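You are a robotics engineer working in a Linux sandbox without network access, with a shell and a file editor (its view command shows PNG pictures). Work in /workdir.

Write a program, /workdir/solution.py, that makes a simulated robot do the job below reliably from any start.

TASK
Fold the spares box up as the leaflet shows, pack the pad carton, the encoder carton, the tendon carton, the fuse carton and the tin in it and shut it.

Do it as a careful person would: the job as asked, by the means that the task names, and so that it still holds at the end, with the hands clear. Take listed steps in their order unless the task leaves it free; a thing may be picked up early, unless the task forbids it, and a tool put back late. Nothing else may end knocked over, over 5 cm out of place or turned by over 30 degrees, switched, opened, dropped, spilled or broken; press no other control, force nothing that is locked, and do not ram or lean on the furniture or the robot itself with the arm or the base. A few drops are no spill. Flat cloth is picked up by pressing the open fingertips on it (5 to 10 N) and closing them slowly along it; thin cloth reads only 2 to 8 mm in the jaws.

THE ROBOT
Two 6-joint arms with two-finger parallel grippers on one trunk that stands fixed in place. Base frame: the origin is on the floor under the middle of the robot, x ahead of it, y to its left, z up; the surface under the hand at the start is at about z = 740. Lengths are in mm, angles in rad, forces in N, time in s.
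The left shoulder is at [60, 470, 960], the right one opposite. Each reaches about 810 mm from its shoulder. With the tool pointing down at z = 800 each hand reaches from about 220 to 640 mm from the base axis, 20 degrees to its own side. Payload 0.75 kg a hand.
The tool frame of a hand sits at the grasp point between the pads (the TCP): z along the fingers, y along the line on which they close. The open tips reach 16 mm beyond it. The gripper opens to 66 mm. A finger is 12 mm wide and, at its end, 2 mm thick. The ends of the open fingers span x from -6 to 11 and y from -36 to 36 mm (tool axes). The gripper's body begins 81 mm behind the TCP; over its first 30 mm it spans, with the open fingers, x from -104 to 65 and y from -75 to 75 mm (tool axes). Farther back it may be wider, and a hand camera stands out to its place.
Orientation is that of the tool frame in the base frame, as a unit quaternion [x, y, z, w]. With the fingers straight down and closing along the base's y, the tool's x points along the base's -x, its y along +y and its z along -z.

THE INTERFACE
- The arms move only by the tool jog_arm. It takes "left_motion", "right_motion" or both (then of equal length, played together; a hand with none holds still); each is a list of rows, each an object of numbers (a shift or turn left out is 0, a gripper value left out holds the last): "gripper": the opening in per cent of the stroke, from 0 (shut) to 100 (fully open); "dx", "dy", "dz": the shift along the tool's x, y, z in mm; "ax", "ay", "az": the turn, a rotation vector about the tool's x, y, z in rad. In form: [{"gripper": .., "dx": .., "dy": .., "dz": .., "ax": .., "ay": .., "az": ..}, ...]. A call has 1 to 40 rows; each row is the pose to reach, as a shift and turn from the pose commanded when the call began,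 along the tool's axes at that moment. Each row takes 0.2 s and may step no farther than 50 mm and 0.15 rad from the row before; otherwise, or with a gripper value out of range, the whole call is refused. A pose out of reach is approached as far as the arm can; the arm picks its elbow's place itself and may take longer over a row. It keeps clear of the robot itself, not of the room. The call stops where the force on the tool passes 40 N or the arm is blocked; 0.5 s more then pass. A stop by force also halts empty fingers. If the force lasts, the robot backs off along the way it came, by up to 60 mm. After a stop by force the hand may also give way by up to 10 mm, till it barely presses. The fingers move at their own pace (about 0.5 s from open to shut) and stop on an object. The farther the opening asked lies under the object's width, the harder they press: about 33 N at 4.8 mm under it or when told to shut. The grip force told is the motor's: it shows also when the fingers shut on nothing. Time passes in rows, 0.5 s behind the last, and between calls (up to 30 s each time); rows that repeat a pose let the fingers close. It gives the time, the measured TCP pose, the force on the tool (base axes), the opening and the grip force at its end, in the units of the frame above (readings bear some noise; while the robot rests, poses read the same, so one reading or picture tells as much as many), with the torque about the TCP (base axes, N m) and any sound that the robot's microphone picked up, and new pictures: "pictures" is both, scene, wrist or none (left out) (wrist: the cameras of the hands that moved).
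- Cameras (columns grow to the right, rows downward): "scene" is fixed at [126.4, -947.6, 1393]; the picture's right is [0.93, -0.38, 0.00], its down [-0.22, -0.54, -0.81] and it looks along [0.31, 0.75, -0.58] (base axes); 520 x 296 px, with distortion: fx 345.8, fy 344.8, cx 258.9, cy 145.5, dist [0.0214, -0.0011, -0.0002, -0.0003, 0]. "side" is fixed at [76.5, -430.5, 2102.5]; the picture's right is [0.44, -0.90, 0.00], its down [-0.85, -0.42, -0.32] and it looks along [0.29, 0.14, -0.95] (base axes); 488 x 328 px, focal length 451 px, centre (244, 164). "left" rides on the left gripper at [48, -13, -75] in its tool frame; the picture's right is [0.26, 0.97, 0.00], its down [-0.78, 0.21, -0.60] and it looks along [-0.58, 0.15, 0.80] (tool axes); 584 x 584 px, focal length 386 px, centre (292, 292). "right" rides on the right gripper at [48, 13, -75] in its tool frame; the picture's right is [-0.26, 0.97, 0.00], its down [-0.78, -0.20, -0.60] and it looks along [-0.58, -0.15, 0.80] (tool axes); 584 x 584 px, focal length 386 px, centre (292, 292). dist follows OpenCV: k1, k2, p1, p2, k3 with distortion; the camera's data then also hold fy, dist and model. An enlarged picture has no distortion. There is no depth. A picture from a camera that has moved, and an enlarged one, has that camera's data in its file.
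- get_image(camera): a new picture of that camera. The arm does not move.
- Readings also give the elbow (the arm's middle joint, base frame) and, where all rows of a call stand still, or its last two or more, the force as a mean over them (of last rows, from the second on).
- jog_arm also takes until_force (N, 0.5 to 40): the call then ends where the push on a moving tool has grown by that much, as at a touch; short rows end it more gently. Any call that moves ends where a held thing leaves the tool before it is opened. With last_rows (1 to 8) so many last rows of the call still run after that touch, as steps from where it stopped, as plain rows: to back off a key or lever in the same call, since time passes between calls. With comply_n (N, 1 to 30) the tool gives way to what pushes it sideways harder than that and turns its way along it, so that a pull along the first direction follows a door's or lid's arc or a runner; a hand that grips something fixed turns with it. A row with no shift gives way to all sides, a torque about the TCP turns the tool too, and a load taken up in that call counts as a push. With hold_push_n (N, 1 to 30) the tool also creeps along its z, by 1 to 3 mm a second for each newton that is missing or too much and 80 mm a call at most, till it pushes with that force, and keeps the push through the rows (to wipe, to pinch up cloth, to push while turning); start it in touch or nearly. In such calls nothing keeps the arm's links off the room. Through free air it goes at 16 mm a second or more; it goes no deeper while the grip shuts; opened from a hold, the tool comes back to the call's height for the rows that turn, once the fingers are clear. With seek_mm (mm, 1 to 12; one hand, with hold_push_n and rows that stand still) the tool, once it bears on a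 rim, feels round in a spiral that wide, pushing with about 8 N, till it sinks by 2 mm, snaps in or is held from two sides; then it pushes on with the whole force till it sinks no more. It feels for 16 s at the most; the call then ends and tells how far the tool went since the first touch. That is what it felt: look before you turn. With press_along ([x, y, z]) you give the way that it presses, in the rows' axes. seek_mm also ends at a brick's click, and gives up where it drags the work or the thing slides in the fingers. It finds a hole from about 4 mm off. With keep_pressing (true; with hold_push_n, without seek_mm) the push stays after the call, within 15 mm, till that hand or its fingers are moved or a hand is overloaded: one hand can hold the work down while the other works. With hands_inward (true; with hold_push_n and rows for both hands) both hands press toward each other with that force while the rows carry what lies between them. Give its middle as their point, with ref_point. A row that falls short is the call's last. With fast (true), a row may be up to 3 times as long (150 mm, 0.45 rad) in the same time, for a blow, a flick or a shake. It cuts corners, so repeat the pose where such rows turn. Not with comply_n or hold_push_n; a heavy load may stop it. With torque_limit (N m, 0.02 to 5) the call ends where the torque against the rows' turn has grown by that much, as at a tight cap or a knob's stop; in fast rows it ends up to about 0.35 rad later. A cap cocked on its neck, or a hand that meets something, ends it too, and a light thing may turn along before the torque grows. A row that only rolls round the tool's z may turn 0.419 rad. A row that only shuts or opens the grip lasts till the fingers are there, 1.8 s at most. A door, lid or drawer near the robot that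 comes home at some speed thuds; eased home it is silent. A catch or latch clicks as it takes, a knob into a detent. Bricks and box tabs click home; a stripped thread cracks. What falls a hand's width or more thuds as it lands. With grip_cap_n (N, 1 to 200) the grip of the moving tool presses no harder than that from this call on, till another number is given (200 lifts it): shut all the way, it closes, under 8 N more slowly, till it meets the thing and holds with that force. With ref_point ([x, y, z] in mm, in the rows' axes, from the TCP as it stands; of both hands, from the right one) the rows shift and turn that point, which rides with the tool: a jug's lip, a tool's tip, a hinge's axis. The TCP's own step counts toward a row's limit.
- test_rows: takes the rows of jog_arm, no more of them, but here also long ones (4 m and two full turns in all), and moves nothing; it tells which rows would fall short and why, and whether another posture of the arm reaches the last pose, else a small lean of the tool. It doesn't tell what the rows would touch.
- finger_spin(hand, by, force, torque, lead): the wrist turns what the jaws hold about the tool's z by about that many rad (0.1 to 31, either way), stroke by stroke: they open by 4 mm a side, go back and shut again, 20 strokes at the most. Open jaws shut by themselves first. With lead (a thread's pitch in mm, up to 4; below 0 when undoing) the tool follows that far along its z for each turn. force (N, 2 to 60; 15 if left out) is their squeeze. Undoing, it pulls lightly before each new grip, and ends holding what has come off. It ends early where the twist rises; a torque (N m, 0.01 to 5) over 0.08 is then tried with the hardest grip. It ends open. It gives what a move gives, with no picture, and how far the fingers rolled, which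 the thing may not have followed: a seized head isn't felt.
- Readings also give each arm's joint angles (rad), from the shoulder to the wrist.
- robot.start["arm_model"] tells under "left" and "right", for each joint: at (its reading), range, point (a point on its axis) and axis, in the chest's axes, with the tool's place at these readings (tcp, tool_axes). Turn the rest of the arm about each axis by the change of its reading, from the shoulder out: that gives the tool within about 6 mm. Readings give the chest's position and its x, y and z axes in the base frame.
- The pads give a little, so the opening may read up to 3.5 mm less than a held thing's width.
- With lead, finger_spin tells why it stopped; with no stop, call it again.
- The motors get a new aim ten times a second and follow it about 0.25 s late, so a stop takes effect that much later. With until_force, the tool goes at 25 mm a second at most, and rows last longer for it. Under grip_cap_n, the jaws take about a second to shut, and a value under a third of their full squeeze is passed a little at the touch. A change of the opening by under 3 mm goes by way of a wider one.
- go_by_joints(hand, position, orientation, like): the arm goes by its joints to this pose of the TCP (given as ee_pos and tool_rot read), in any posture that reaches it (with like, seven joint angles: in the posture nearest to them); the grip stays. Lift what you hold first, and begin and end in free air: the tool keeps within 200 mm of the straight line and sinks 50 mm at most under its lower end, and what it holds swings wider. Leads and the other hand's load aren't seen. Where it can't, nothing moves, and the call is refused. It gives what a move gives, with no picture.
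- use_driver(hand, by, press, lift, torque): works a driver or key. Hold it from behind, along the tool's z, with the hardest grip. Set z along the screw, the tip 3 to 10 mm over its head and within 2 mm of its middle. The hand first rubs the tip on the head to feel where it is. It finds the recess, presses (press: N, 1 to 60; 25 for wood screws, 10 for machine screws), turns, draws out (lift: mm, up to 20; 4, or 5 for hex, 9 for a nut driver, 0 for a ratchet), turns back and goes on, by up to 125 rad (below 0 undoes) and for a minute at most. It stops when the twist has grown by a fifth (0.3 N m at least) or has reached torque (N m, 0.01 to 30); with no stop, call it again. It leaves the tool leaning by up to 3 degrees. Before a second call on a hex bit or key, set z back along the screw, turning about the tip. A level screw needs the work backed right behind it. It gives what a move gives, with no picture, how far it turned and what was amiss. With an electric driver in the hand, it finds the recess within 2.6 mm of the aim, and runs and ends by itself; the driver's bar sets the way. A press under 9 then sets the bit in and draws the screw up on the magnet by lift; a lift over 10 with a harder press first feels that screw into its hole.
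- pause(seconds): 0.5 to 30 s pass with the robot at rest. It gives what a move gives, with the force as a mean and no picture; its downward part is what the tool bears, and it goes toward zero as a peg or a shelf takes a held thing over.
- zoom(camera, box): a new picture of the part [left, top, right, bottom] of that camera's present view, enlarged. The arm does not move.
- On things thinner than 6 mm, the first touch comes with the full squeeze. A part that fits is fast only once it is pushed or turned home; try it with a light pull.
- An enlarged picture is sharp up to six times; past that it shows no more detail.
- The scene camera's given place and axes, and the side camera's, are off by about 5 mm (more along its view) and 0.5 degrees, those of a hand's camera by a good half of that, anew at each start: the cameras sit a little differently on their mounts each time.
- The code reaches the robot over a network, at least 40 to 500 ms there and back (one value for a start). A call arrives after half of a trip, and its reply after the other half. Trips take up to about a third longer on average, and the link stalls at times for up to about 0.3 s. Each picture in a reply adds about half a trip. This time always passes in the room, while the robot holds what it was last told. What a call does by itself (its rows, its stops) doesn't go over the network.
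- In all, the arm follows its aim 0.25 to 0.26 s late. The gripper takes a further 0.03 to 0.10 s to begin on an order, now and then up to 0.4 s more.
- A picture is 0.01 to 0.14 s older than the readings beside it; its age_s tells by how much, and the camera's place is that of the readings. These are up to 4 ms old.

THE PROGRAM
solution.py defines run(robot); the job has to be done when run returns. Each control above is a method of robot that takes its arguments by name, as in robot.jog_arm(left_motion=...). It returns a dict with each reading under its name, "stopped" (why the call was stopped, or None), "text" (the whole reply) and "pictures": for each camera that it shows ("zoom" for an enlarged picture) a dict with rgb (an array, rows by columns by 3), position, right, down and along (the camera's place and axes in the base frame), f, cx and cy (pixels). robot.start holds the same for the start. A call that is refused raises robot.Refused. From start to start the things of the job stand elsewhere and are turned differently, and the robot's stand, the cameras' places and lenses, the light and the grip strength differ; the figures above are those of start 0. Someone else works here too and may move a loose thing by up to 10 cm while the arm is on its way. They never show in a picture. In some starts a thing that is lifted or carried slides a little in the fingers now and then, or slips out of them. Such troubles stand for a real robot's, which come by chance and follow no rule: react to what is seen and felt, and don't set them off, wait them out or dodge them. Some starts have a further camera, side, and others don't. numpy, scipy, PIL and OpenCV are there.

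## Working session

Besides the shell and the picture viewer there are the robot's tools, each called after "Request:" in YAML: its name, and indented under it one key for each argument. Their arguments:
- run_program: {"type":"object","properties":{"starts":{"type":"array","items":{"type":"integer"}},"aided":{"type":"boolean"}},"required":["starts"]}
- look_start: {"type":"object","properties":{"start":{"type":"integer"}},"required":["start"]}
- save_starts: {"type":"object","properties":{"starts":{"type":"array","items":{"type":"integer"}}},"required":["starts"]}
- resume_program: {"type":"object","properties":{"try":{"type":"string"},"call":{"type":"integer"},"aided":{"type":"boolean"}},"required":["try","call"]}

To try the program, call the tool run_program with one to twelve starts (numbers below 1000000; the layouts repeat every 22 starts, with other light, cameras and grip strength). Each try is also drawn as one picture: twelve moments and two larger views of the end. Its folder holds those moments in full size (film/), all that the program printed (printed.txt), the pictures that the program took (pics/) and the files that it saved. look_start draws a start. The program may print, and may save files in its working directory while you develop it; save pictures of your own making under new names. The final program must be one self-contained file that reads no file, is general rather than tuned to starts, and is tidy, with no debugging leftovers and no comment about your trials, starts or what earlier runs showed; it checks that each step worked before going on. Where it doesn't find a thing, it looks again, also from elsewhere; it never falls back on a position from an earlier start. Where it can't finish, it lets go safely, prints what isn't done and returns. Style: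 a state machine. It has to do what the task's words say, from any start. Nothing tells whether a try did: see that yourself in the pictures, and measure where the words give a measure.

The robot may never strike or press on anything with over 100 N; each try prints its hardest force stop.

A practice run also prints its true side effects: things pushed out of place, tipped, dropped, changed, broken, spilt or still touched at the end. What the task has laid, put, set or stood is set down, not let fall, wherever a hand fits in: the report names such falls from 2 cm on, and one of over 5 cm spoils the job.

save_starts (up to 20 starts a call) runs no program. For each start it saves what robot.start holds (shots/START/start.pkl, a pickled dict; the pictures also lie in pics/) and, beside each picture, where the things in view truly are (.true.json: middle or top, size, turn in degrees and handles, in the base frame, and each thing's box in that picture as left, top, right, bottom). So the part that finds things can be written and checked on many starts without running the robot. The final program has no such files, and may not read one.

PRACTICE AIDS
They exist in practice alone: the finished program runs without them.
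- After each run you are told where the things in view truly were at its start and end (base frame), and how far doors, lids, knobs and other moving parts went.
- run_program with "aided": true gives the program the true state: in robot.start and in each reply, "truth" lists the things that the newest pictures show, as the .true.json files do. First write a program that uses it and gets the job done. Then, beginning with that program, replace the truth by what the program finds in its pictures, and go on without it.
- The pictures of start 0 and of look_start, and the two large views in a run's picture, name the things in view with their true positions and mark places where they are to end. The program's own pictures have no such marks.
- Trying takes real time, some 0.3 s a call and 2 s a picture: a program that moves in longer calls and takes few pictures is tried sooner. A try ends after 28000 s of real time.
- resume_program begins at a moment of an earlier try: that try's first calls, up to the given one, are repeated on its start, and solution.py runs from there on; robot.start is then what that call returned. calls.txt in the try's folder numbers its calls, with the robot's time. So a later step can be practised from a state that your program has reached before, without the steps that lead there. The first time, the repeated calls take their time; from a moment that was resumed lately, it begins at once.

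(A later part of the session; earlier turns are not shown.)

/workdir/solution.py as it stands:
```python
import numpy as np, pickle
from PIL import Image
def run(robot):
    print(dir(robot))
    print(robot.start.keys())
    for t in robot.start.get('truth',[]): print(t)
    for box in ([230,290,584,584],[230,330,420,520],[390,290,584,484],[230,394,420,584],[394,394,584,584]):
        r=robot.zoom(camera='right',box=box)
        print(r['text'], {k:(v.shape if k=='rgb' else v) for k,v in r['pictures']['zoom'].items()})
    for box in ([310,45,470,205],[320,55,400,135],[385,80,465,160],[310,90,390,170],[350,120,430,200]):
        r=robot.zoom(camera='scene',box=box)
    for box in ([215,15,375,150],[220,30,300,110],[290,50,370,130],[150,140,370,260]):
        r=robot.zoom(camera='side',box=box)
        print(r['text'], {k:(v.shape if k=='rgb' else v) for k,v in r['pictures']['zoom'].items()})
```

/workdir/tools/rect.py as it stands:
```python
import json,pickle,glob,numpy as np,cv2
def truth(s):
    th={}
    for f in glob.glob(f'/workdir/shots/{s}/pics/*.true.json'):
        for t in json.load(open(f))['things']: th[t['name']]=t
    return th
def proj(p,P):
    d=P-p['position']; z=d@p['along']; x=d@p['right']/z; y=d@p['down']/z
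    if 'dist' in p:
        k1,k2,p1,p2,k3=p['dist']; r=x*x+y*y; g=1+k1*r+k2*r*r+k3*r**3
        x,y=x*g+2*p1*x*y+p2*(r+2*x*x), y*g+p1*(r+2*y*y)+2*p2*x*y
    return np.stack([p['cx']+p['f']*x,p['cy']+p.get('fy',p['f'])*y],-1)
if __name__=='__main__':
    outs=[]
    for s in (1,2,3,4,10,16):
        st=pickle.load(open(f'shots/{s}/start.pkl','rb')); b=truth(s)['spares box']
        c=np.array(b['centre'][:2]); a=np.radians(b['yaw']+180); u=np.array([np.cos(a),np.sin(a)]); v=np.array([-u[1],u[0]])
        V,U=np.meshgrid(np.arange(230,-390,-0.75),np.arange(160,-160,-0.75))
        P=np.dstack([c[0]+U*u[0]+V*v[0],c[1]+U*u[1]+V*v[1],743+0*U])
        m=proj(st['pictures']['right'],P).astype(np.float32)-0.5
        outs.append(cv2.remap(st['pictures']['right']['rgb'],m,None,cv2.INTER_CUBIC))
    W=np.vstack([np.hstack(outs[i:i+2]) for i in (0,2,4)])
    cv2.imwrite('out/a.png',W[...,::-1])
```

View /workdir/out/a.png

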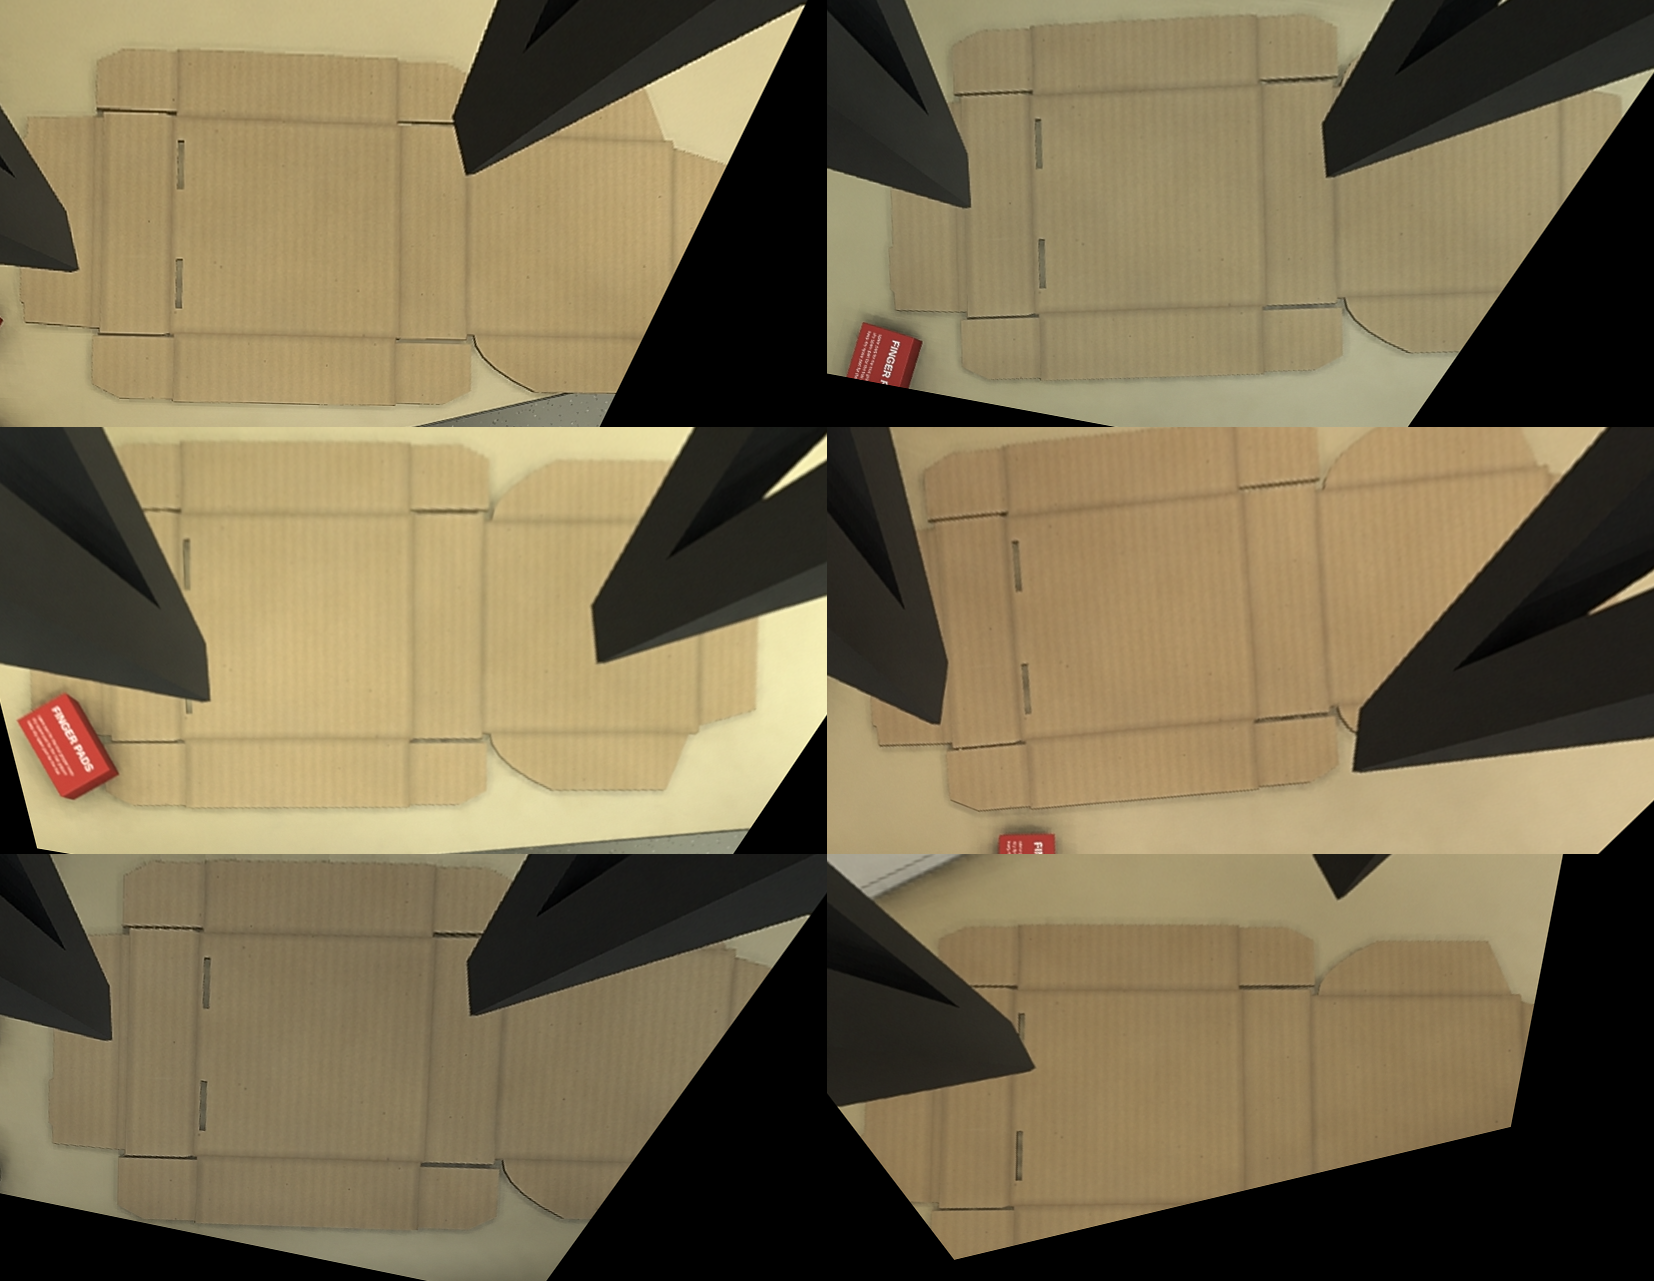

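```bash
cd /workdir; pip list 2>/dev/null | head -30; which gcc g++ cc; cat > tools/maps.py <<'E'
import sys; sys.path.insert(0,'tools')
from rect import *
outs=[]
for s in range(22):
    st=pickle.load(open(f'shots/{s}/start.pkl','rb'))
    Y,X=np.meshgrid(np.arange(500,-800,-3.),np.arange(950,50,-3.))
    P=np.dstack([X,Y,741+0*X])
    m=proj(st['pictures']['side'],P).astype(np.float32)-0.5
    im=cv2.remap(st['pictures']['side']['rgb'],m,None,cv2.INTER_CUBIC)
    for y in (470,-470): cv2.circle(im,(int((500-y)/3),int((950-60)/3)),200,(255,0,0),1)
    cv2.line(im,(167,0),(167,300),(0,0,255),1)
    cv2.putText(im,str(s),(5,20),0,0.7,(255,255,0),2)
    outs.append(im)
outs+= [outs[0]*0]*2
W=np.vstack([np.hstack(outs[i:i+4]) for i in range(0,24,4)])
cv2.imwrite('out/a.png',W[...,::-1])
E
python3 tools/maps.py
```

```text
which: no gcc in (/usr/local/sbin:/usr/local/bin:/usr/sbin:/usr/bin:/sbin:/bin)
which: no g++ in (/usr/local/sbin:/usr/local/bin:/usr/sbin:/usr/bin:/sbin:/bin)
which: no cc in (/usr/local/sbin:/usr/local/bin:/usr/sbin:/usr/bin:/sbin:/bin)
```

View /workdir/out/a.png

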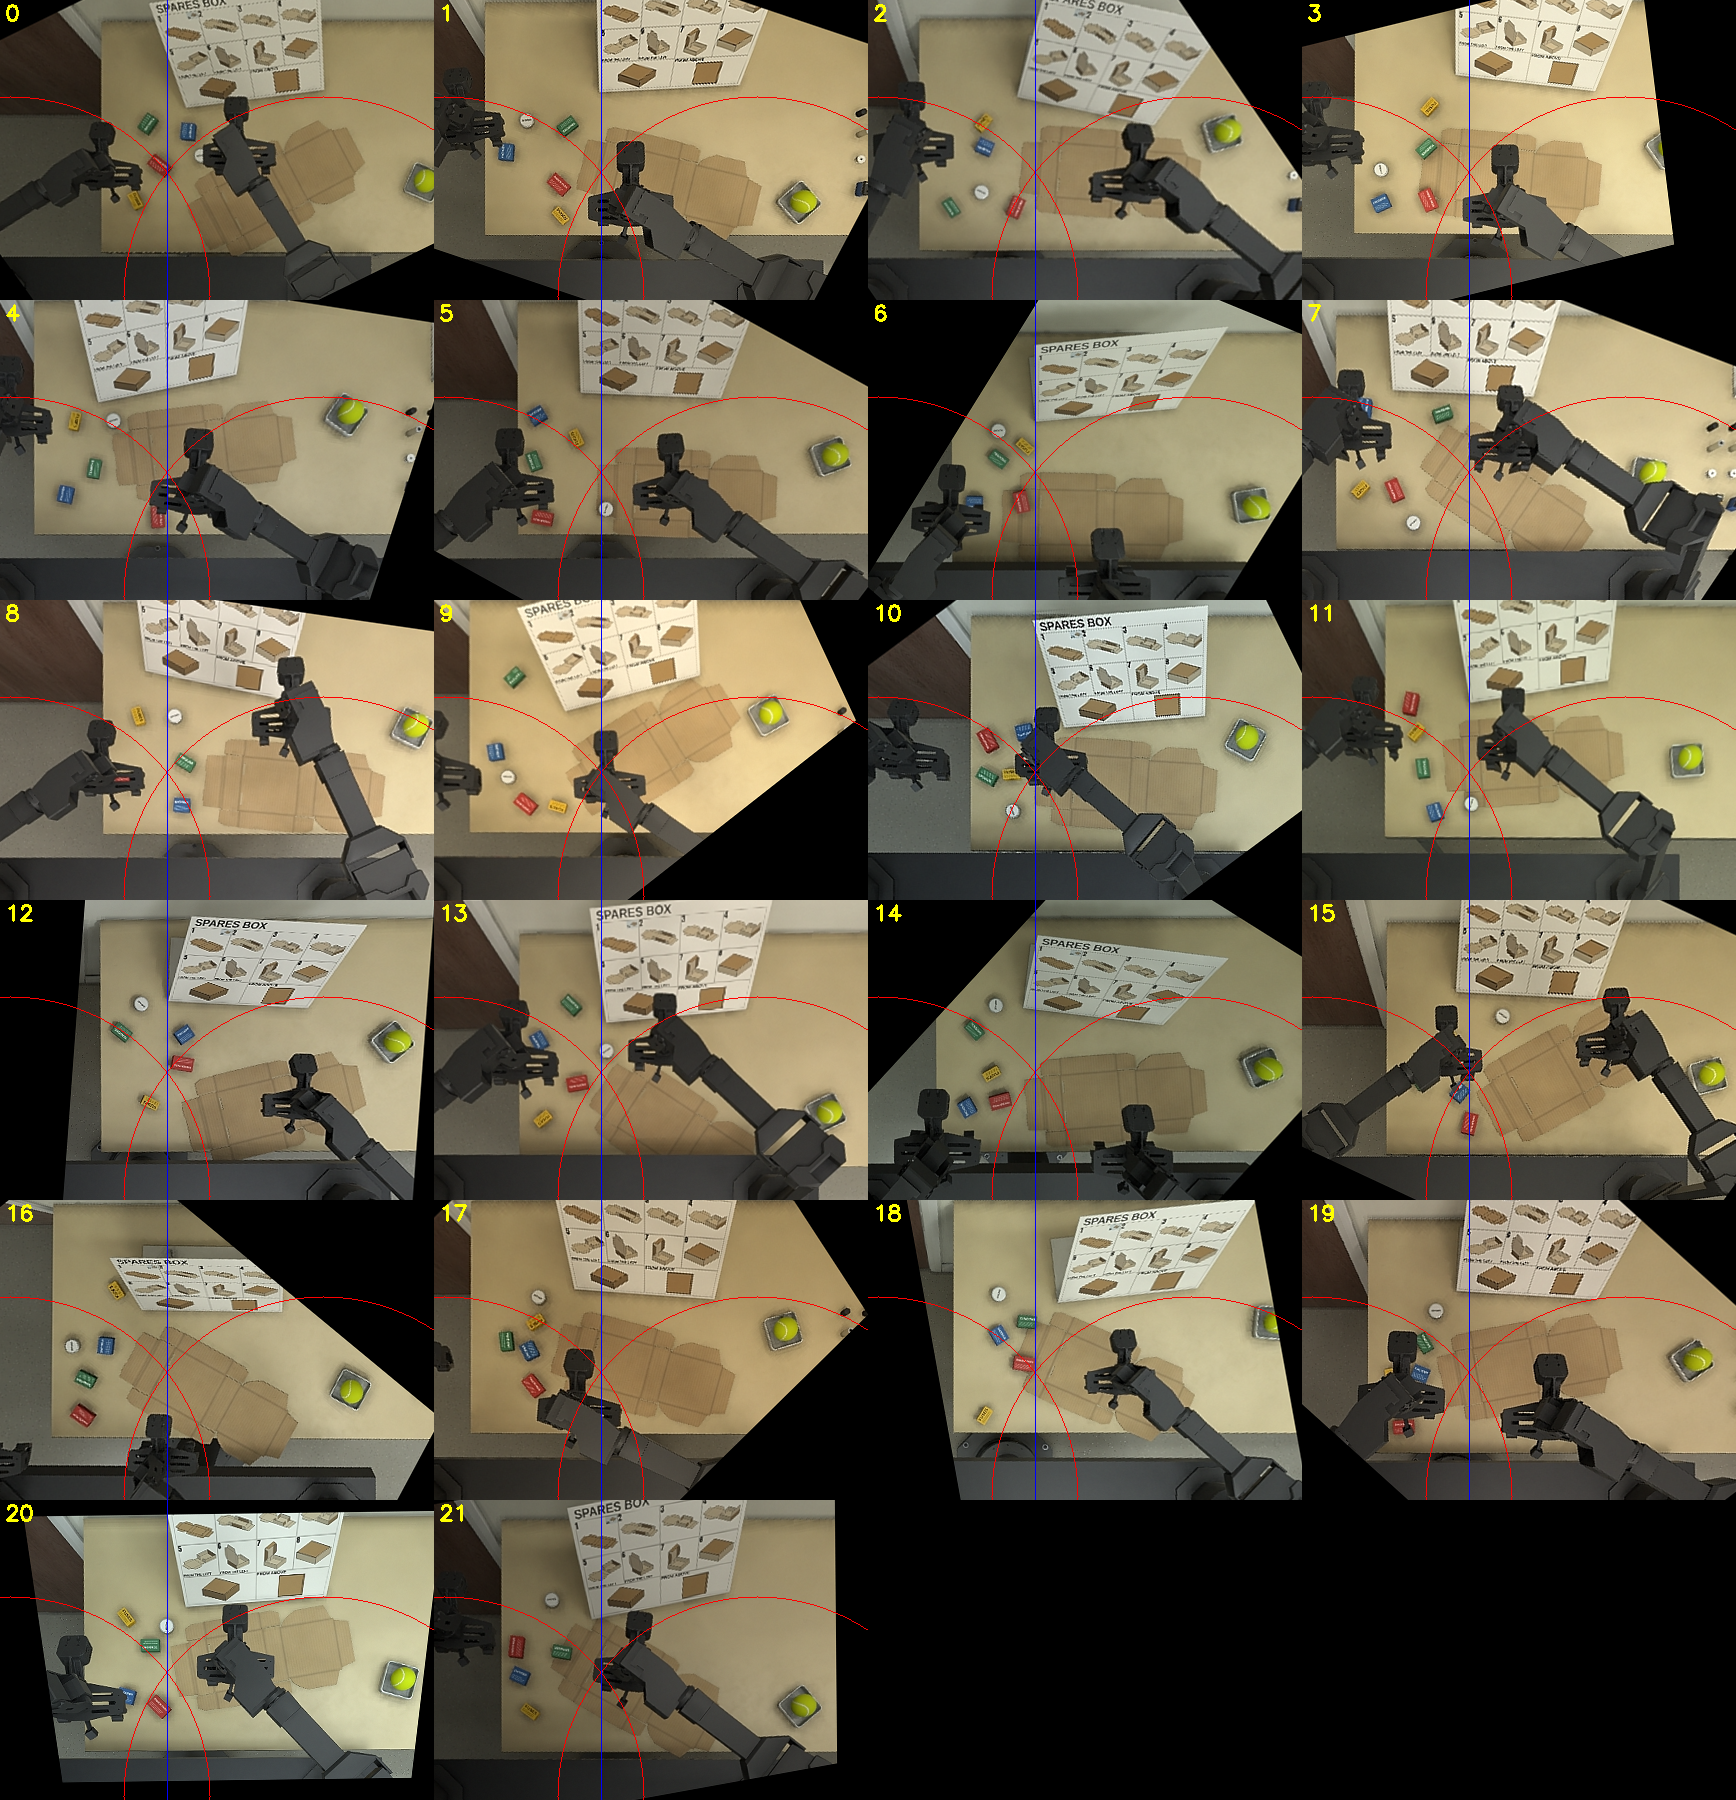

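```bash
cd /workdir
cat > dev0.py <<'E'
import numpy as np, pickle, time
from scipy.spatial.transform import Rotation as Rot
R0=np.diag([-1.,1,-1])
def rz(d): return Rot.from_euler('z',d,degrees=True).as_matrix()
def rx(d): return Rot.from_euler('x',d,degrees=True).as_matrix()
def ry(d): return Rot.from_euler('y',d,degrees=True).as_matrix()
class D:
    def __init__(s,robot):
        s.r=robot; s.log=[]; s.last=robot.start
        s.cmd={h:(np.array(s.last[h+'_ee_pos']),Rot.from_quat(s.last[h+'_tool_rot']).as_matrix()) for h in('left','right')}
        s.rec('start',robot.start)
    def rec(s,tag,r):
        s.last=r
        s.log.append((tag,dict(s.cmd),r))
    def read(s,h): return np.array(s.last[h+'_ee_pos']),Rot.from_quat(s.last[h+'_tool_rot']).as_matrix()
    def rows(s,h,way,step=30,turn=0.12):
        p0,Ra=s.cmd[h]; p,R=p0,Ra; out=[]
        for w in way:
            q,Q=np.array(w[0],float),w[1]
            rv=Rot.from_matrix(R.T@Q).as_rotvec()
            n=max(1,int(np.ceil(max(np.linalg.norm(q-p)/step,np.linalg.norm(rv)/turn))))
            for i in range(1,n+1):
                d=Ra.T@(p+(q-p)*i/n-p0); a=Rot.from_matrix(Ra.T@R@Rot.from_rotvec(rv*i/n).as_matrix()).as_rotvec()
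                row=dict(dx=d[0],dy=d[1],dz=d[2],ax=a[0],ay=a[1],az=a[2])
                if len(w)>2 and w[2] is not None: row['gripper']=w[2]
                out.append({k:float(v) for k,v in row.items()})
            p,R=q,Q
        return out,(p,R)
    def go(s,h,way,step=30,turn=0.12,tag='go',**kw):
        rows,end=s.rows(h,way,step,turn)
        r=s.r.jog_arm(**{h+'_motion':rows},**kw); s.cmd[h]=end; s.rec(tag,r); s.show(h,tag); return r
    def joints(s,h,p,R,**kw):
        r=s.r.go_by_joints(hand=h,position=[float(x) for x in p],orientation=[float(x) for x in Rot.from_matrix(R).as_quat()],**kw)
        s.cmd[h]=(np.array(p,float),R); s.rec('joints',r); s.show(h,'joints'); return r
    def show(s,h,tag):
        p,R=s.read(h); c,C=s.cmd[h]; r=s.last
        print(f"{len(s.log)-1} {tag} {h[0]} t={r['time_s']} cmd={np.round(c,1)} err={np.round(p-c,1)} rot={np.round(np.degrees(Rot.from_matrix(R@C.T).as_rotvec()),1)} F={r[h+'_contact_force']} w={r[h+'_grip_width']} {r['stopped'] or ''}")
    def save(s): pickle.dump(s.log,open('log.pkl','wb'))
E
cat > e1.py <<'E'
def run(robot):
    d=D(robot)
    try:
        r=robot.pause(seconds=1); d.rec('pause',r); print(r['text'])
        for h,c in (('right',np.array([414,-131,0.])),('left',np.array([400,20,0.]))):
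            p,R=d.read(h)
            d.joints(h,p,R0)
            print(d.last['text'])
            base=[(0,0,0,-20,0,960),(0,0,0,-20,0,860),(0,0,0,0,0,810),(0,0,0,0,0,860),(45,0,0,0,0,860),(90,0,0,0,0,860),(-45,0,0,0,0,860),(-90,0,0,0,0,860),
                  (0,30,0,0,-40,840),(0,-30,0,0,40,840),(0,0,30,40,0,840),(0,0,-30,-40,0,840),(0,0,0,0,-150,860),(0,0,0,0,0,860),(0,0,0,0,60,860),(0,0,0,0,0,860)]
            for i,(yaw,ax,ay,dx,dy,z) in enumerate(base):
                if h=='left':
                    if i==9: pass
                    if i==8: ax=10
                    if i==12: dy=-30
                R=rx(ax)@ry(ay)@rz(yaw)@R0
                d.go(h,[(c+[dx,dy,z],R,100 if i%2==0 else 0)],pictures='wrist')
                if i==0: print(d.last['text'])
            if h=='right': d.go(h,[([350,-400,1000],R0,100)])
    finally: d.save()
E
cat dev0.py e1.py > solution.py
```

```text
(no output)
```

Request:
run_program:
  starts: [1]
  aided: true

```text
start 1: the program ran to its end; ended at 70 s after 36 calls; force stops 0; side effects: none; picture: runs/004_start1/film.png
truly, at the start (base frame, mm): spares box middle [414.0, -131.0, 741.0], turned 167.0 degrees; pad carton middle [397.0, 126.0, 749.0], turned -133.0 degrees; spares box inside top [414.0, -132.0, 743.0], turned 167.0 degrees; encoder carton middle [493.0, 282.0, 750.0], turned -4.0 degrees; tendon carton middle [570.0, 101.0, 749.0], turned 128.0 degrees; fuse carton middle [304.0, 121.0, 749.0], turned -138.0 degrees; tin middle [586.0, 221.0, 749.0], turned 96.0 degrees; spares box right side middle [310.0, -106.0, 741.0], turned to -0.0 degrees (shut 90.0, open 0.0); spares box right front ear middle [336.0, 4.0, 741.0], turned to -0.0 degrees (shut 90.0, open 0.0);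 spares box inner wall middle [454.0, 34.0, 741.0], turned to -0.0 degrees (shut 90.0, open 0.0); spares box wall top middle [447.0, 7.0, 741.0], turned to -0.0 degrees (shut 90.0, open 0.0); spares box front wall middle [440.0, -22.0, 741.0], turned to -0.0 degrees (shut 90.0, open 0.0); spares box right back ear middle [284.0, -215.0, 741.0], turned to 0.0 degrees (shut 90.0, open 0.0); spares box back wall middle [388.0, -240.0, 741.0], turned to -0.0 degrees (shut 90.0, open 0.0); spares box left front ear middle [544.0, -46.0, 741.0], turned to -0.0 degrees (shut 90.0, open 0.0); spares box left side middle [518.0, -156.0, 741.0], turned to -0.0 degrees (shut 90.0, open 0.0)
truly, at the end (base frame, mm): spares box middle [414.0, -131.0, 741.0], turned 167.0 degrees; pad carton middle [397.0, 126.0, 749.0], turned -133.0 degrees; spares box inside top [414.0, -132.0, 743.0], turned 167.0 degrees; encoder carton middle [493.0, 282.0, 750.0], turned -4.0 degrees; tendon carton middle [570.0, 101.0, 749.0], turned 128.0 degrees; fuse carton middle [304.0, 121.0, 749.0], turned -138.0 degrees; tin middle [586.0, 221.0, 749.0], turned 96.0 degrees; spares box inner wall middle [454.0, 34.0, 741.0], turned to -0.0 degrees (shut 90.0, open 0.0); spares box wall top middle [447.0, 7.0, 741.0], turned to -0.0 degrees (shut 90.0, open 0.0); spares box right front ear middle [336.0, 4.0, 741.0], turned to -0.0 degrees (shut 90.0, open 0.0); spares box front wall middle [440.0, -22.0, 741.0], turned to -0.0 degrees (shut 90.0, open 0.0); spares box left front ear middle [544.0, -46.0, 741.0], turned to -0.0 degrees (shut 90.0, open 0.0); spares box right side middle [310.0, -106.0, 741.0], turned to -0.0 degrees (shut 90.0, open 0.0); spares box lid flap middle [339.0, -444.0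, 741.0], turned to 0.0 degrees (shut 90.0, open 0.0); spares box lid middle [363.0, -344.0, 741.0], turned to 0.0 degrees (shut 90.0, open 0.0); spares box left lid wing middle [457.0, -370.0, 741.0], turned to 0.0 degrees (shut 90.0, open 0.0)
truly, parts that move: spares box right side turns from 90 (shut) to 0 (open) degrees: -0 at the start, -0 to -0 on the way, -0 at the end; spares box right front ear turns from 90 (shut) to 0 (open) degrees: -0 at the start, -0 to -0 on the way, -0 at the end; spares box inner wall turns from 90 (shut) to 0 (open) degrees: -0 at the start, -0 to -0 on the way, -0 at the end; spares box wall top turns from 90 (shut) to 0 (open) degrees: -0 at the start, -0 to -0 on the way, -0 at the end; spares box front wall turns from 90 (shut) to 0 (open) degrees: -0 at the start, -0 to -0 on the way, -0 at the end; spares box right back ear turns from 90 (shut) to 0 (open) degrees: 0 at the start, 0 to 0 on the way, 0 at the end; spares box back wall turns from 90 (shut) to 0 (open) degrees: -0 at the start, -0 to -0 on the way, -0 at the end; spares box left front ear turns from 90 (shut) to 0 (open) degrees: -0 at the start, -0 to -0 on the way, -0 at the end
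cmd=[380.  20. 960.] err=[-1.7  1.2 -9.2] rot=[ 1.   0.7 -0.3] F=[-14.0, 20.1, -5.2] w=66.0 
time_s: 41.6
left_ee_pos: [378.3, 21.2, 950.8]
left_tool_rot: [0.003, 1.0, 0.009, -0.006]
left_contact_force: [-14.0, 20.1, -5.2]
left_ft_torque: [-0.26, -0.18, -0.03]
left_grip_width: 66.0
left_grasp_force: 0.0
left_joint angles: [0.953, 0.792, 0.0, 0.705, 0.0, 1.667, 0.948]
left_elbow: [208.8, 259.8, 1129.8]
right_ee_pos: [350.5, -399.6, 993.7]
right_tool_rot: [0.001, 1.0, -0.004, -0.009]
right_contact_force: [8.4, 3.2, -0.4]
right_ft_torque: [-0.02, -0.22, 0.01]
right_grip_width: 65.7
right_grasp_force: 0.1
right_joint angles: [0.239, -0.157, 0.0, 1.972, -0.002, 1.347, 0.239]
right_elbow: [70.0, -467.9, 1265.1]
left joints allow a turn about the tool's z of: [4.014, -2.094]
chest position: [0.0, 0.1, 959.9]
chest axes: [[1.0, 0.0, 0.0], [0.0, 1.0, 0.0], [0.0, 0.0, 1.0]]
22 go l t=43.0 cmd=[380.  20. 860.] err=[-1.3  1.9 -3.5] rot=[0.5 0.3 0. ] F=[2.5, -2.9, 3.7] w=0.1 
23 go l t=44.2 cmd=[400.  20. 810.] err=[-4.2  4.9 -8.5] rot=[1.1 0.8 0. ] F=[-12.6, 15.0, 2.9] w=66.1 
24 go l t=45.2 cmd=[400.  20. 860.] err=[ -5.7   6.2 -26.6] rot=[2.4 1.7 0. ] F=[-0.7, 0.3, -6.9] w=0.0 
25 go l t=47.3 cmd=[400.  20. 860.] err=[ -4.4   5.1 -21. ] rot=[ 2.1  1.5 -0.3] F=[2.7, -4.5, -3.6] w=65.9 
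26 go l t=49.3 cmd=[400.  20. 860.] err=[ -4.5   4.9 -20.8] rot=[ 2.   1.5 -0.3] F=[2.4, -3.2, -3.4] w=0.0 
27 go l t=54.0 cmd=[400.  20. 860.] err=[ -3.8   3.5 -19.6] rot=[1.5 1.2 0.2] F=[1.2, -2.8, -3.7] w=65.9 
28 go l t=56.0 cmd=[400.  20. 860.] err=[ -3.7   3.5 -19.1] rot=[1.5 1.3 0.2] F=[2.5, -4.2, -2.1] w=0.0 
29 go l t=58.7 cmd=[400. -20. 840.] err=[-0.9 17.7 -3.5] rot=[ -2.1   3.6 -30.1] F=[-5.1, 8.0, 2.0] w=66.2 
30 go l t=60.5 cmd=[400.  60. 840.] err=[ 37.4   8.2 -17.7] rot=[ -1.2   4.4 -29.8] F=[16.8, -12.2, -4.0] w=0.3 
31 go l t=62.0 cmd=[440.  20. 840.] err=[ 1.5 24.9 -7. ] rot=[-23.4  -9.2 -23.7] F=[1.5, -2.3, 2.3] w=65.9 
32 go l t=64.5 cmd=[360.  20. 840.] err=[ 19.7  50.  -29.7] rot=[-20.6   1.2 -25.7] F=[8.6, -8.3, -7.8] w=0.1 
33 go l t=65.9 cmd=[400. -10. 860.] err=[-19.8  80.4 -49.2] rot=[-26.9 -28.2 -19.6] F=[6.0, -6.7, -7.5] w=65.8 
34 go l t=67.1 cmd=[400.  20. 860.] err=[ -6.6  73.3 -55.2] rot=[-27.  -28.5 -20.1] F=[4.4, -5.7, -5.4] w=0.0 
35 go l t=68.6 cmd=[400.  80. 860.] err=[ 21.8  63.2 -69.1] rot=[-27.8 -29.5 -19.3] F=[1.4, -2.2, 3.8] w=65.8 
36 go l t=69.7 cmd=[400.  20. 860.] err=[-12.2  78.8 -63.8] rot=[-27.1 -27.4 -19.6] F=[2.3, -0.3, -4.3] w=0.0
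```

```bash
cd /workdir; ls runs/004_start1 ; grep -E '^[0-9]+ ' runs/004_start1/printed.txt | head -24; python3 -c "
import pickle
L=pickle.load(open('runs/004_start1/log.pkl','rb'))
for i in (2,3,29,31,33): print(i,L[i][2].keys() if i==3 else '', '\n'.join(l for l in L[i][2]['text'].split('\n') if not l.startswith(('left_','right_','chest'))))
"
```

```text
calls.txt
film
film.png
log.pkl
pics
printed.txt
solution.py
2 joints r t=2.4 cmd=[ 284.6  -48.9 1071.2] err=[  0.6   1.  -10.8] rot=[-1.1  0.6  0.2] F=[6.8, 10.9, 5.2] w=65.9 
3 go r t=4.4 cmd=[ 394. -131.  960.] err=[ 0.1 -1.7 -1.7] rot=[-0.5  0.3 -0.3] F=[0.9, 0.8, 4.1] w=65.9 
4 go r t=5.8 cmd=[ 394. -131.  860.] err=[-0.8 -2.  -2.5] rot=[-0.3  0.3  0. ] F=[0.5, 1.2, 4.2] w=0.0 
5 go r t=6.9 cmd=[ 414. -131.  810.] err=[-4.8 -5.2 -5.8] rot=[-0.8  0.8  0.1] F=[-8.3, -7.5, 3.1] w=65.6 
6 go r t=8.4 cmd=[ 414. -131.  860.] err=[ -4.6  -5.8 -19.9] rot=[-1.8  1.7  0. ] F=[0.3, 0.7, -6.4] w=0.0 
7 go r t=10.5 cmd=[ 414. -131.  860.] err=[ -4.   -5.1 -18.1] rot=[-1.8  1.6 -0.3] F=[3.9, 3.4, -4.6] w=66.0 
8 go r t=12.5 cmd=[ 414. -131.  860.] err=[ -4.1  -4.8 -17.6] rot=[-1.5  1.7 -0.5] F=[3.8, 2.2, -5.0] w=0.0 
9 go r t=17.2 cmd=[ 414. -131.  860.] err=[ -4.   -3.9 -16.8] rot=[-1.5  1.5  0.4] F=[7.3, 7.6, -3.4] w=65.5 
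10 go r t=19.4 cmd=[ 414. -131.  860.] err=[ -4.   -3.3 -16.8] rot=[-1.3  1.5 -0. ] F=[6.3, 6.2, -5.2] w=0.0 
11 go r t=22.9 cmd=[ 414. -171.  840.] err=[-0.6 -0.3 -3.5] rot=[-0.5  0.   0. ] F=[0.6, 0.7, 1.8] w=65.8 
12 go r t=25.3 cmd=[414. -91. 840.] err=[-3.9 -3.  -9.6] rot=[-0.6  1.1  0.1] F=[-10.9, -15.0, 0.7] w=0.0 
13 go r t=27.4 cmd=[ 454. -131.  840.] err=[-0.3 -3.2 -4.5] rot=[-0.9  0.3  0.1] F=[-22.9, -16.1, 5.5] w=66.0 
14 go r t=29.8 cmd=[ 374. -131.  840.] err=[ -3.1  -3.3 -14.5] rot=[-1.7  1.5 -0.3] F=[6.8, 10.5, -5.7] w=0.2 
15 go r t=31.6 cmd=[ 414. -281.  860.] err=[-4.7 -2.5 -7.7] rot=[-0.7  0.8  0.1] F=[-7.0, -3.2, -0.8] w=65.9 
16 go r t=33.3 cmd=[ 414. -131.  860.] err=[-4.5 -3.6 -6.8] rot=[-0.8  0.6  0.2] F=[-8.1, -8.9, 0.9] w=0.2 
17 go r t=34.3 cmd=[414. -71. 860.] err=[-4.2 -3.6 -7.8] rot=[-0.7  0.5  0.2] F=[-9.3, -10.4, 1.0] w=65.7 
18 go r t=35.4 cmd=[ 414. -131.  860.] err=[ -2.   -4.  -16.4] rot=[-1.6  1.4 -0.5] F=[11.8, 9.7, -3.5] w=0.0 
19 go r t=38.2 cmd=[ 350. -400. 1000.] err=[ 1.2  0.7 -6. ] rot=[-0.5  1.  -0.1] F=[8.2, 2.0, 0.8] w=65.7 
20 joints l t=39.1 cmd=[456.1 273.8 979.3] err=[-0.5  0.7 -5.1] rot=[0.5 0.9 0. ] F=[4.9, -3.0, 4.1] w=66.0 
21 go l t=41.6 cmd=[380.  20. 960.] err=[-1.7  1.2 -9.2] rot=[ 1.   0.7 -0.3] F=[-14.0, 20.1, -5.2] w=66.0 
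22 go l t=43.0 cmd=[380.  20. 860.] err=[-1.3  1.9 -3.5] rot=[0.5 0.3 0. ] F=[2.5, -2.9, 3.7] w=0.1 
23 go l t=44.2 cmd=[400.  20. 810.] err=[-4.2  4.9 -8.5] rot=[1.1 0.8 0. ] F=[-12.6, 15.0, 2.9] w=66.1 
24 go l t=45.2 cmd=[400.  20. 860.] err=[ -5.7   6.2 -26.6] rot=[2.4 1.7 0. ] F=[-0.7, 0.3, -6.9] w=0.0 
25 go l t=47.3 cmd=[400.  20. 860.] err=[ -4.4   5.1 -21. ] rot=[ 2.1  1.5 -0.3] F=[2.7, -4.5, -3.6] w=65.9 
2  time_s: 2.4
3 dict_keys(['stopped', 'text', 'time_s', 'left_ee_pos', 'left_tool_rot', 'left_contact_force', 'left_ft_torque', 'left_grip_width', 'left_grasp_force', 'left_joint angles', 'left_elbow', 'right_ee_pos', 'right_tool_rot', 'right_contact_force', 'right_ft_torque', 'right_grip_width', 'right_grasp_force', 'right_joint angles', 'right_elbow', "right joints allow a turn about the tool's z of", 'chest position', 'chest axes', 'truth', 'pictures']) time_s: 4.4
right joints allow a turn about the tool's z of: [2.269, -3.84]
29  time_s: 58.7
left hand out of reach, approached as far as the arm can: row 10 (row 10: joint 2 at its end (1 is at the shoulder); short by 3.0 mm and 0.07 rad)
left joints allow a turn about the tool's z of: [3.491, -2.618]
31  time_s: 62.0
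left hand out of reach, approached as far as the arm can: row 4 (row 4: joint 2 at its end (1 is at the shoulder); short by 11.0 mm and 0.122 rad)
left joints allow a turn about the tool's z of: [3.142, -2.793]
33  time_s: 65.9
left hand out of reach, approached as far as the arm can: row 1 (row 1: the arm can't take that pose from this posture; short by 10.0 mm and 0.105 rad)
left joints allow a turn about the tool's z of: [2.793, -4.014]
```

View /workdir/runs/004_start1/film.png

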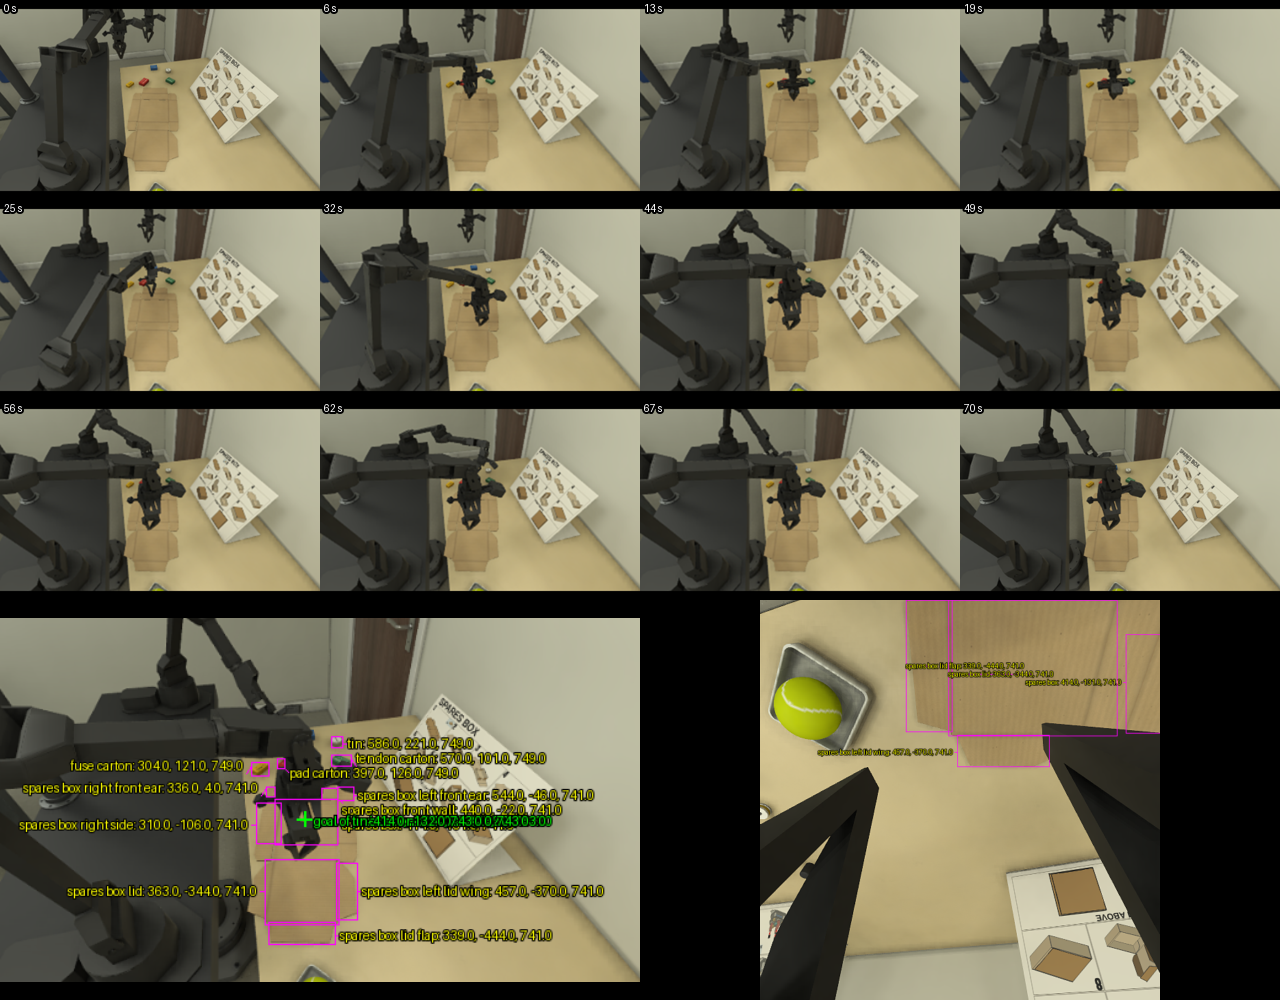

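```bash
cd /workdir; cat > tools/kin.py <<'E'
import numpy as np,pickle
from scipy.spatial.transform import Rotation as Rot
J=[0,1,3,4,5,6]
class Arm:
    def __init__(s,st,h):
        m=st['arm_model'][h]; s.at=np.array(m['at'])[J]; s.ax=np.array(m['axis'])[J]; s.ax/=np.linalg.norm(s.ax,axis=1)[:,None]
        s.pt=np.array(m['point'])[J]+[0,0,960]; s.p0=np.array(m['tcp'])+[0,0,960]; s.R0=Rot.from_matrix(np.array(m['tool_axes']).T).as_matrix(); s.rng=np.array(m['range'])[J]
    def fk(s,q,jac=False):
        R=np.eye(3); t=np.zeros(3); A=[];P=[]
        for i in range(6):
            A.append(R@s.ax[i]); P.append(R@s.pt[i]+t)
            Q=Rot.from_rotvec(s.ax[i]*(q[i]-s.at[i])).as_matrix()
            t=t+R@(s.pt[i]-Q@s.pt[i]); R=R@Q
        p=R@s.p0+t
        if jac:
            A=np.array(A);P=np.array(P)
            return p,R@s.R0,np.vstack([np.cross(A,p-P).T,A.T]),A,P
        return p,R@s.R0
    def ik(s,p,R,q):
        q=np.array(q,float)
        for _ in range(60):
            a,B,Jm,_,_=s.fk(q,True); e=np.r_[p-a,200*Rot.from_matrix(R@B.T).as_rotvec()]; Jm[3:]*=200
            dq=np.linalg.solve(Jm.T@Jm+1*np.eye(6),Jm.T@e); q+=dq*min(1,0.3/(np.abs(dq).max()+1e-12))
            if np.abs(dq).max()<1e-6: break
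        return q
if __name__=='__main__':
    L=pickle.load(open('runs/004_start1/log.pkl','rb')); st=L[0][2]
    np.set_printoptions(suppress=True,linewidth=200)
    for h,rg in (('right',range(2,20)),('left',range(20,29))):
        a=Arm(st,h); prev=None
        for i in rg:
            tag,cmd,r=L[i]; q=np.array(r[h+'_joint angles'])[J]; p,R=a.fk(q)
            qc=a.ik(*cmd[h],q); qm=a.ik(np.array(r[h+'_ee_pos']),Rot.from_quat(r[h+'_tool_rot']).as_matrix(),q)
            print(i,'fkerr',np.round(p-r[h+'_ee_pos'],1),'q',np.round(q,2),'lag mrad',np.round(1000*(qm-qc),1),'move',np.round(1000*(qc-prev)) if prev is not None else '')
            prev=qc
E
python3 tools/kin.py; python3 -c "
import pickle,numpy as np,cv2
L=pickle.load(open('runs/004_start1/log.pkl','rb'))
ims=[L[i][2]['pictures']['right']['rgb'] for i in (3,4,5,8,11,15)]
cv2.imwrite('out/a.png',np.vstack([np.hstack(ims[:3]),np.hstack(ims[3:])])[...,::-1])
"
```

```text
2 fkerr [-0.6  0.2  0.1] q [1.08 0.47 0.9  0.   1.8  1.08] lag mrad [ 0.1 16.3 10.4 -0.6 -4.3 -4. ] move 
3 fkerr [0.3 0.2 0.3] q [ 0.79  0.44  1.3  -0.    1.42  0.8 ] lag mrad [-2.1  4.  -0.7 -1.3  6.6  4.1] move [-288.  -21.  407.   -0. -386. -288.]
4 fkerr [ 0.  -0.1  0.2] q [0.79 0.54 1.48 0.   1.13 0.79] lag mrad [-1.8  2.8  4.4  0.1  1.3 -1.8] move [  -0.  104.  176.    0. -280.   -0.]
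5 fkerr [-0.3  0.2 -0.2] q [0.76 0.66 1.46 0.   1.04 0.76] lag mrad [-0.7  1.1 20.6 -0.5 -1.9 -2.4] move [-29. 123. -36.   0. -87. -29.]
6 fkerr [-0.3  0.1  0.5] q [ 0.76  0.61  1.41 -0.    1.16  0.76] lag mrad [-1.1 33.7 12.9 -2.6 -2.9  0. ] move [ -0. -78. -43.  -0. 122.   0.]
7 fkerr [ 0.   0.3 -0. ] q [ 0.76  0.61  1.4  -0.    1.17 -0.02] lag mrad [-0.7 32.7  8.1 -3.2  1.1  6.4] move [   0.   -0.    0.   -1.    0. -785.]
8 fkerr [-0.4  0.2 -0. ] q [ 0.76  0.61  1.4   0.    1.17 -0.8 ] lag mrad [-1.8 31.1  9.   1.3 -0.1  6.1] move [   0.   -0.    0.   -1.   -0. -785.]
9 fkerr [-0.1  0.1  0.1] q [0.76 0.61 1.4  0.   1.16 1.54] lag mrad [ 0.3 30.   8.  -1.1 -1.3 -6.9] move [  -0.    0.   -0.    1.   -1. 2356.]
10 fkerr [-0.3 -0.2  0.6] q [0.76 0.61 1.4  0.   1.16 2.33] lag mrad [ 0.3 29.6  8.7  1.4 -4.3 -0.3] move [ -0.  -0.   0.  -0.  -1. 785.]
11 fkerr [-0.6  0.2 -0.1] q [0.52 0.43 1.85 0.71 0.72 0.  ] lag mrad [ 3.   5.8  1.5 -6.5 -7.1  4.4] move [ -251.  -154.   457.   719.  -441. -2339.]
12 fkerr [ 0.  -0.1 -0.2] q [ 0.93  1.12  0.56 -0.31  1.89  0.89] lag mrad [ -0.1  -3.   41.9   9.9 -18.5   4.1] move [  422.   698. -1332. -1040.  1190.   895.]
13 fkerr [0.3 0.  0.1] q [0.6  1.18 0.44 0.3  1.97 0.66] lag mrad [ -0.8   6.6   3.4 -11.3   3.5  -1.7] move [-333.   41.  -82.  632.   50. -231.]
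14 fkerr [0.2 0.2 0.4] q [ 1.01  0.45  1.87 -0.71  0.7   1.53] lag mrad [  0.   33.4  -6.4  18.3   9.  -12.3] move [  406.  -752.  1437. -1037. -1274.   882.]
15 fkerr [ 0.4 -0.   0.1] q [ 0.49  0.33  1.85 -0.    0.98  0.49] lag mrad [ 2.   9.6 15.7 -4.8 -7.3  2.7] move [ -517.   -92.   -41.   726.   296. -1051.]
16 fkerr [-0.2  0.  -0.5] q [ 0.77  0.58  1.42 -0.    1.16  0.76] lag mrad [ 2.4  2.1 21.1 -3.5 -6.3 -0.2] move [ 273.  259. -440.    0.  181.  273.]
17 fkerr [ 0.5 -0.5 -0.1] q [ 0.85  0.73  1.15 -0.    1.28  0.84] lag mrad [  2.2  -1.   29.1  -2.1 -13.8  -1.2] move [  81.  153. -277.    0.  125.   81.]
18 fkerr [-0.  -0.3 -0.6] q [ 0.76  0.62  1.4  -0.    1.17  0.77] lag mrad [-1.6 33.8 -0.3 -3.8  3.2  7.9] move [ -81. -153.  277.   -0. -125.  -81.]
19 fkerr [ 0.2 -0.1  0.3] q [ 0.24 -0.16  1.97 -0.    1.35  0.24] lag mrad [ 3.6 21.5 -1.5 -3.5 -0.6  6.5] move [-527. -758.  575.   -0.  183. -527.]
20 fkerr [ 0.6  0.3 -0.4] q [0.46 0.32 1.43 0.   1.41 0.46] lag mrad [-0.9 12.6 -1.6 -0.1  6.8 -0.9] move 
21 fkerr [0.4 0.4 0. ] q [0.95 0.79 0.7  0.   1.67 0.95] lag mrad [ 1.5 10.6 11.3 -0.7 -0.3 -4.6] move [ 493.  479. -741.    0.  262.  493.]
22 fkerr [-0.1 -0.1 -0.4] q [0.95 0.82 0.98 0.   1.36 0.95] lag mrad [-0.2  2.1  8.   0.3 -0.1 -0.2] move [  -0.   32.  276.   -0. -308.   -0.]
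23 fkerr [ 0.  -0.4  0.3] q [0.92 0.93 0.94 0.   1.29 0.92] lag mrad [ 1.   4.7 20.6 -0.9 -0.9  1.3] move [-29. 113. -46.  -0. -68. -29.]
24 fkerr [ 0.   0.3 -0.4] q [0.92 0.91 0.88 0.   1.41 0.92] lag mrad [ 1.9 36.3 21.6 -1.3 -6.3  2.2] move [  0. -56. -64.  -0. 119.   0.]
25 fkerr [-0.3  0.1 -0. ] q [0.92 0.9  0.87 0.   1.41 1.7 ] lag mrad [ 1.3 32.  10.5 -1.5  2.5 -4.2] move [  0.  -0.   1.   0.  -1. 785.]
26 fkerr [ 0.1 -0.   0.3] q [0.92 0.9  0.87 0.   1.41 2.49] lag mrad [ 1.1 31.6 10.6  0.1  2.2 -4.5] move [  0.  -0.   0.  -0.  -1. 786.]
27 fkerr [-0.3  0.  -0.4] q [0.92 0.9  0.87 0.   1.41 0.14] lag mrad [ 1.1 27.5 14.2  1.5 -7.7  4. ] move [   -0.     1.    -2.    -0.     2. -2356.]
28 fkerr [-0.3 -0.1  0.3] q [ 0.92  0.9   0.87  0.    1.41 -0.65] lag mrad [ 0.5 27.2 13.   2.8 -6.3  2.8] move [   0.    0.   -0.   -1.   -0. -785.]
```

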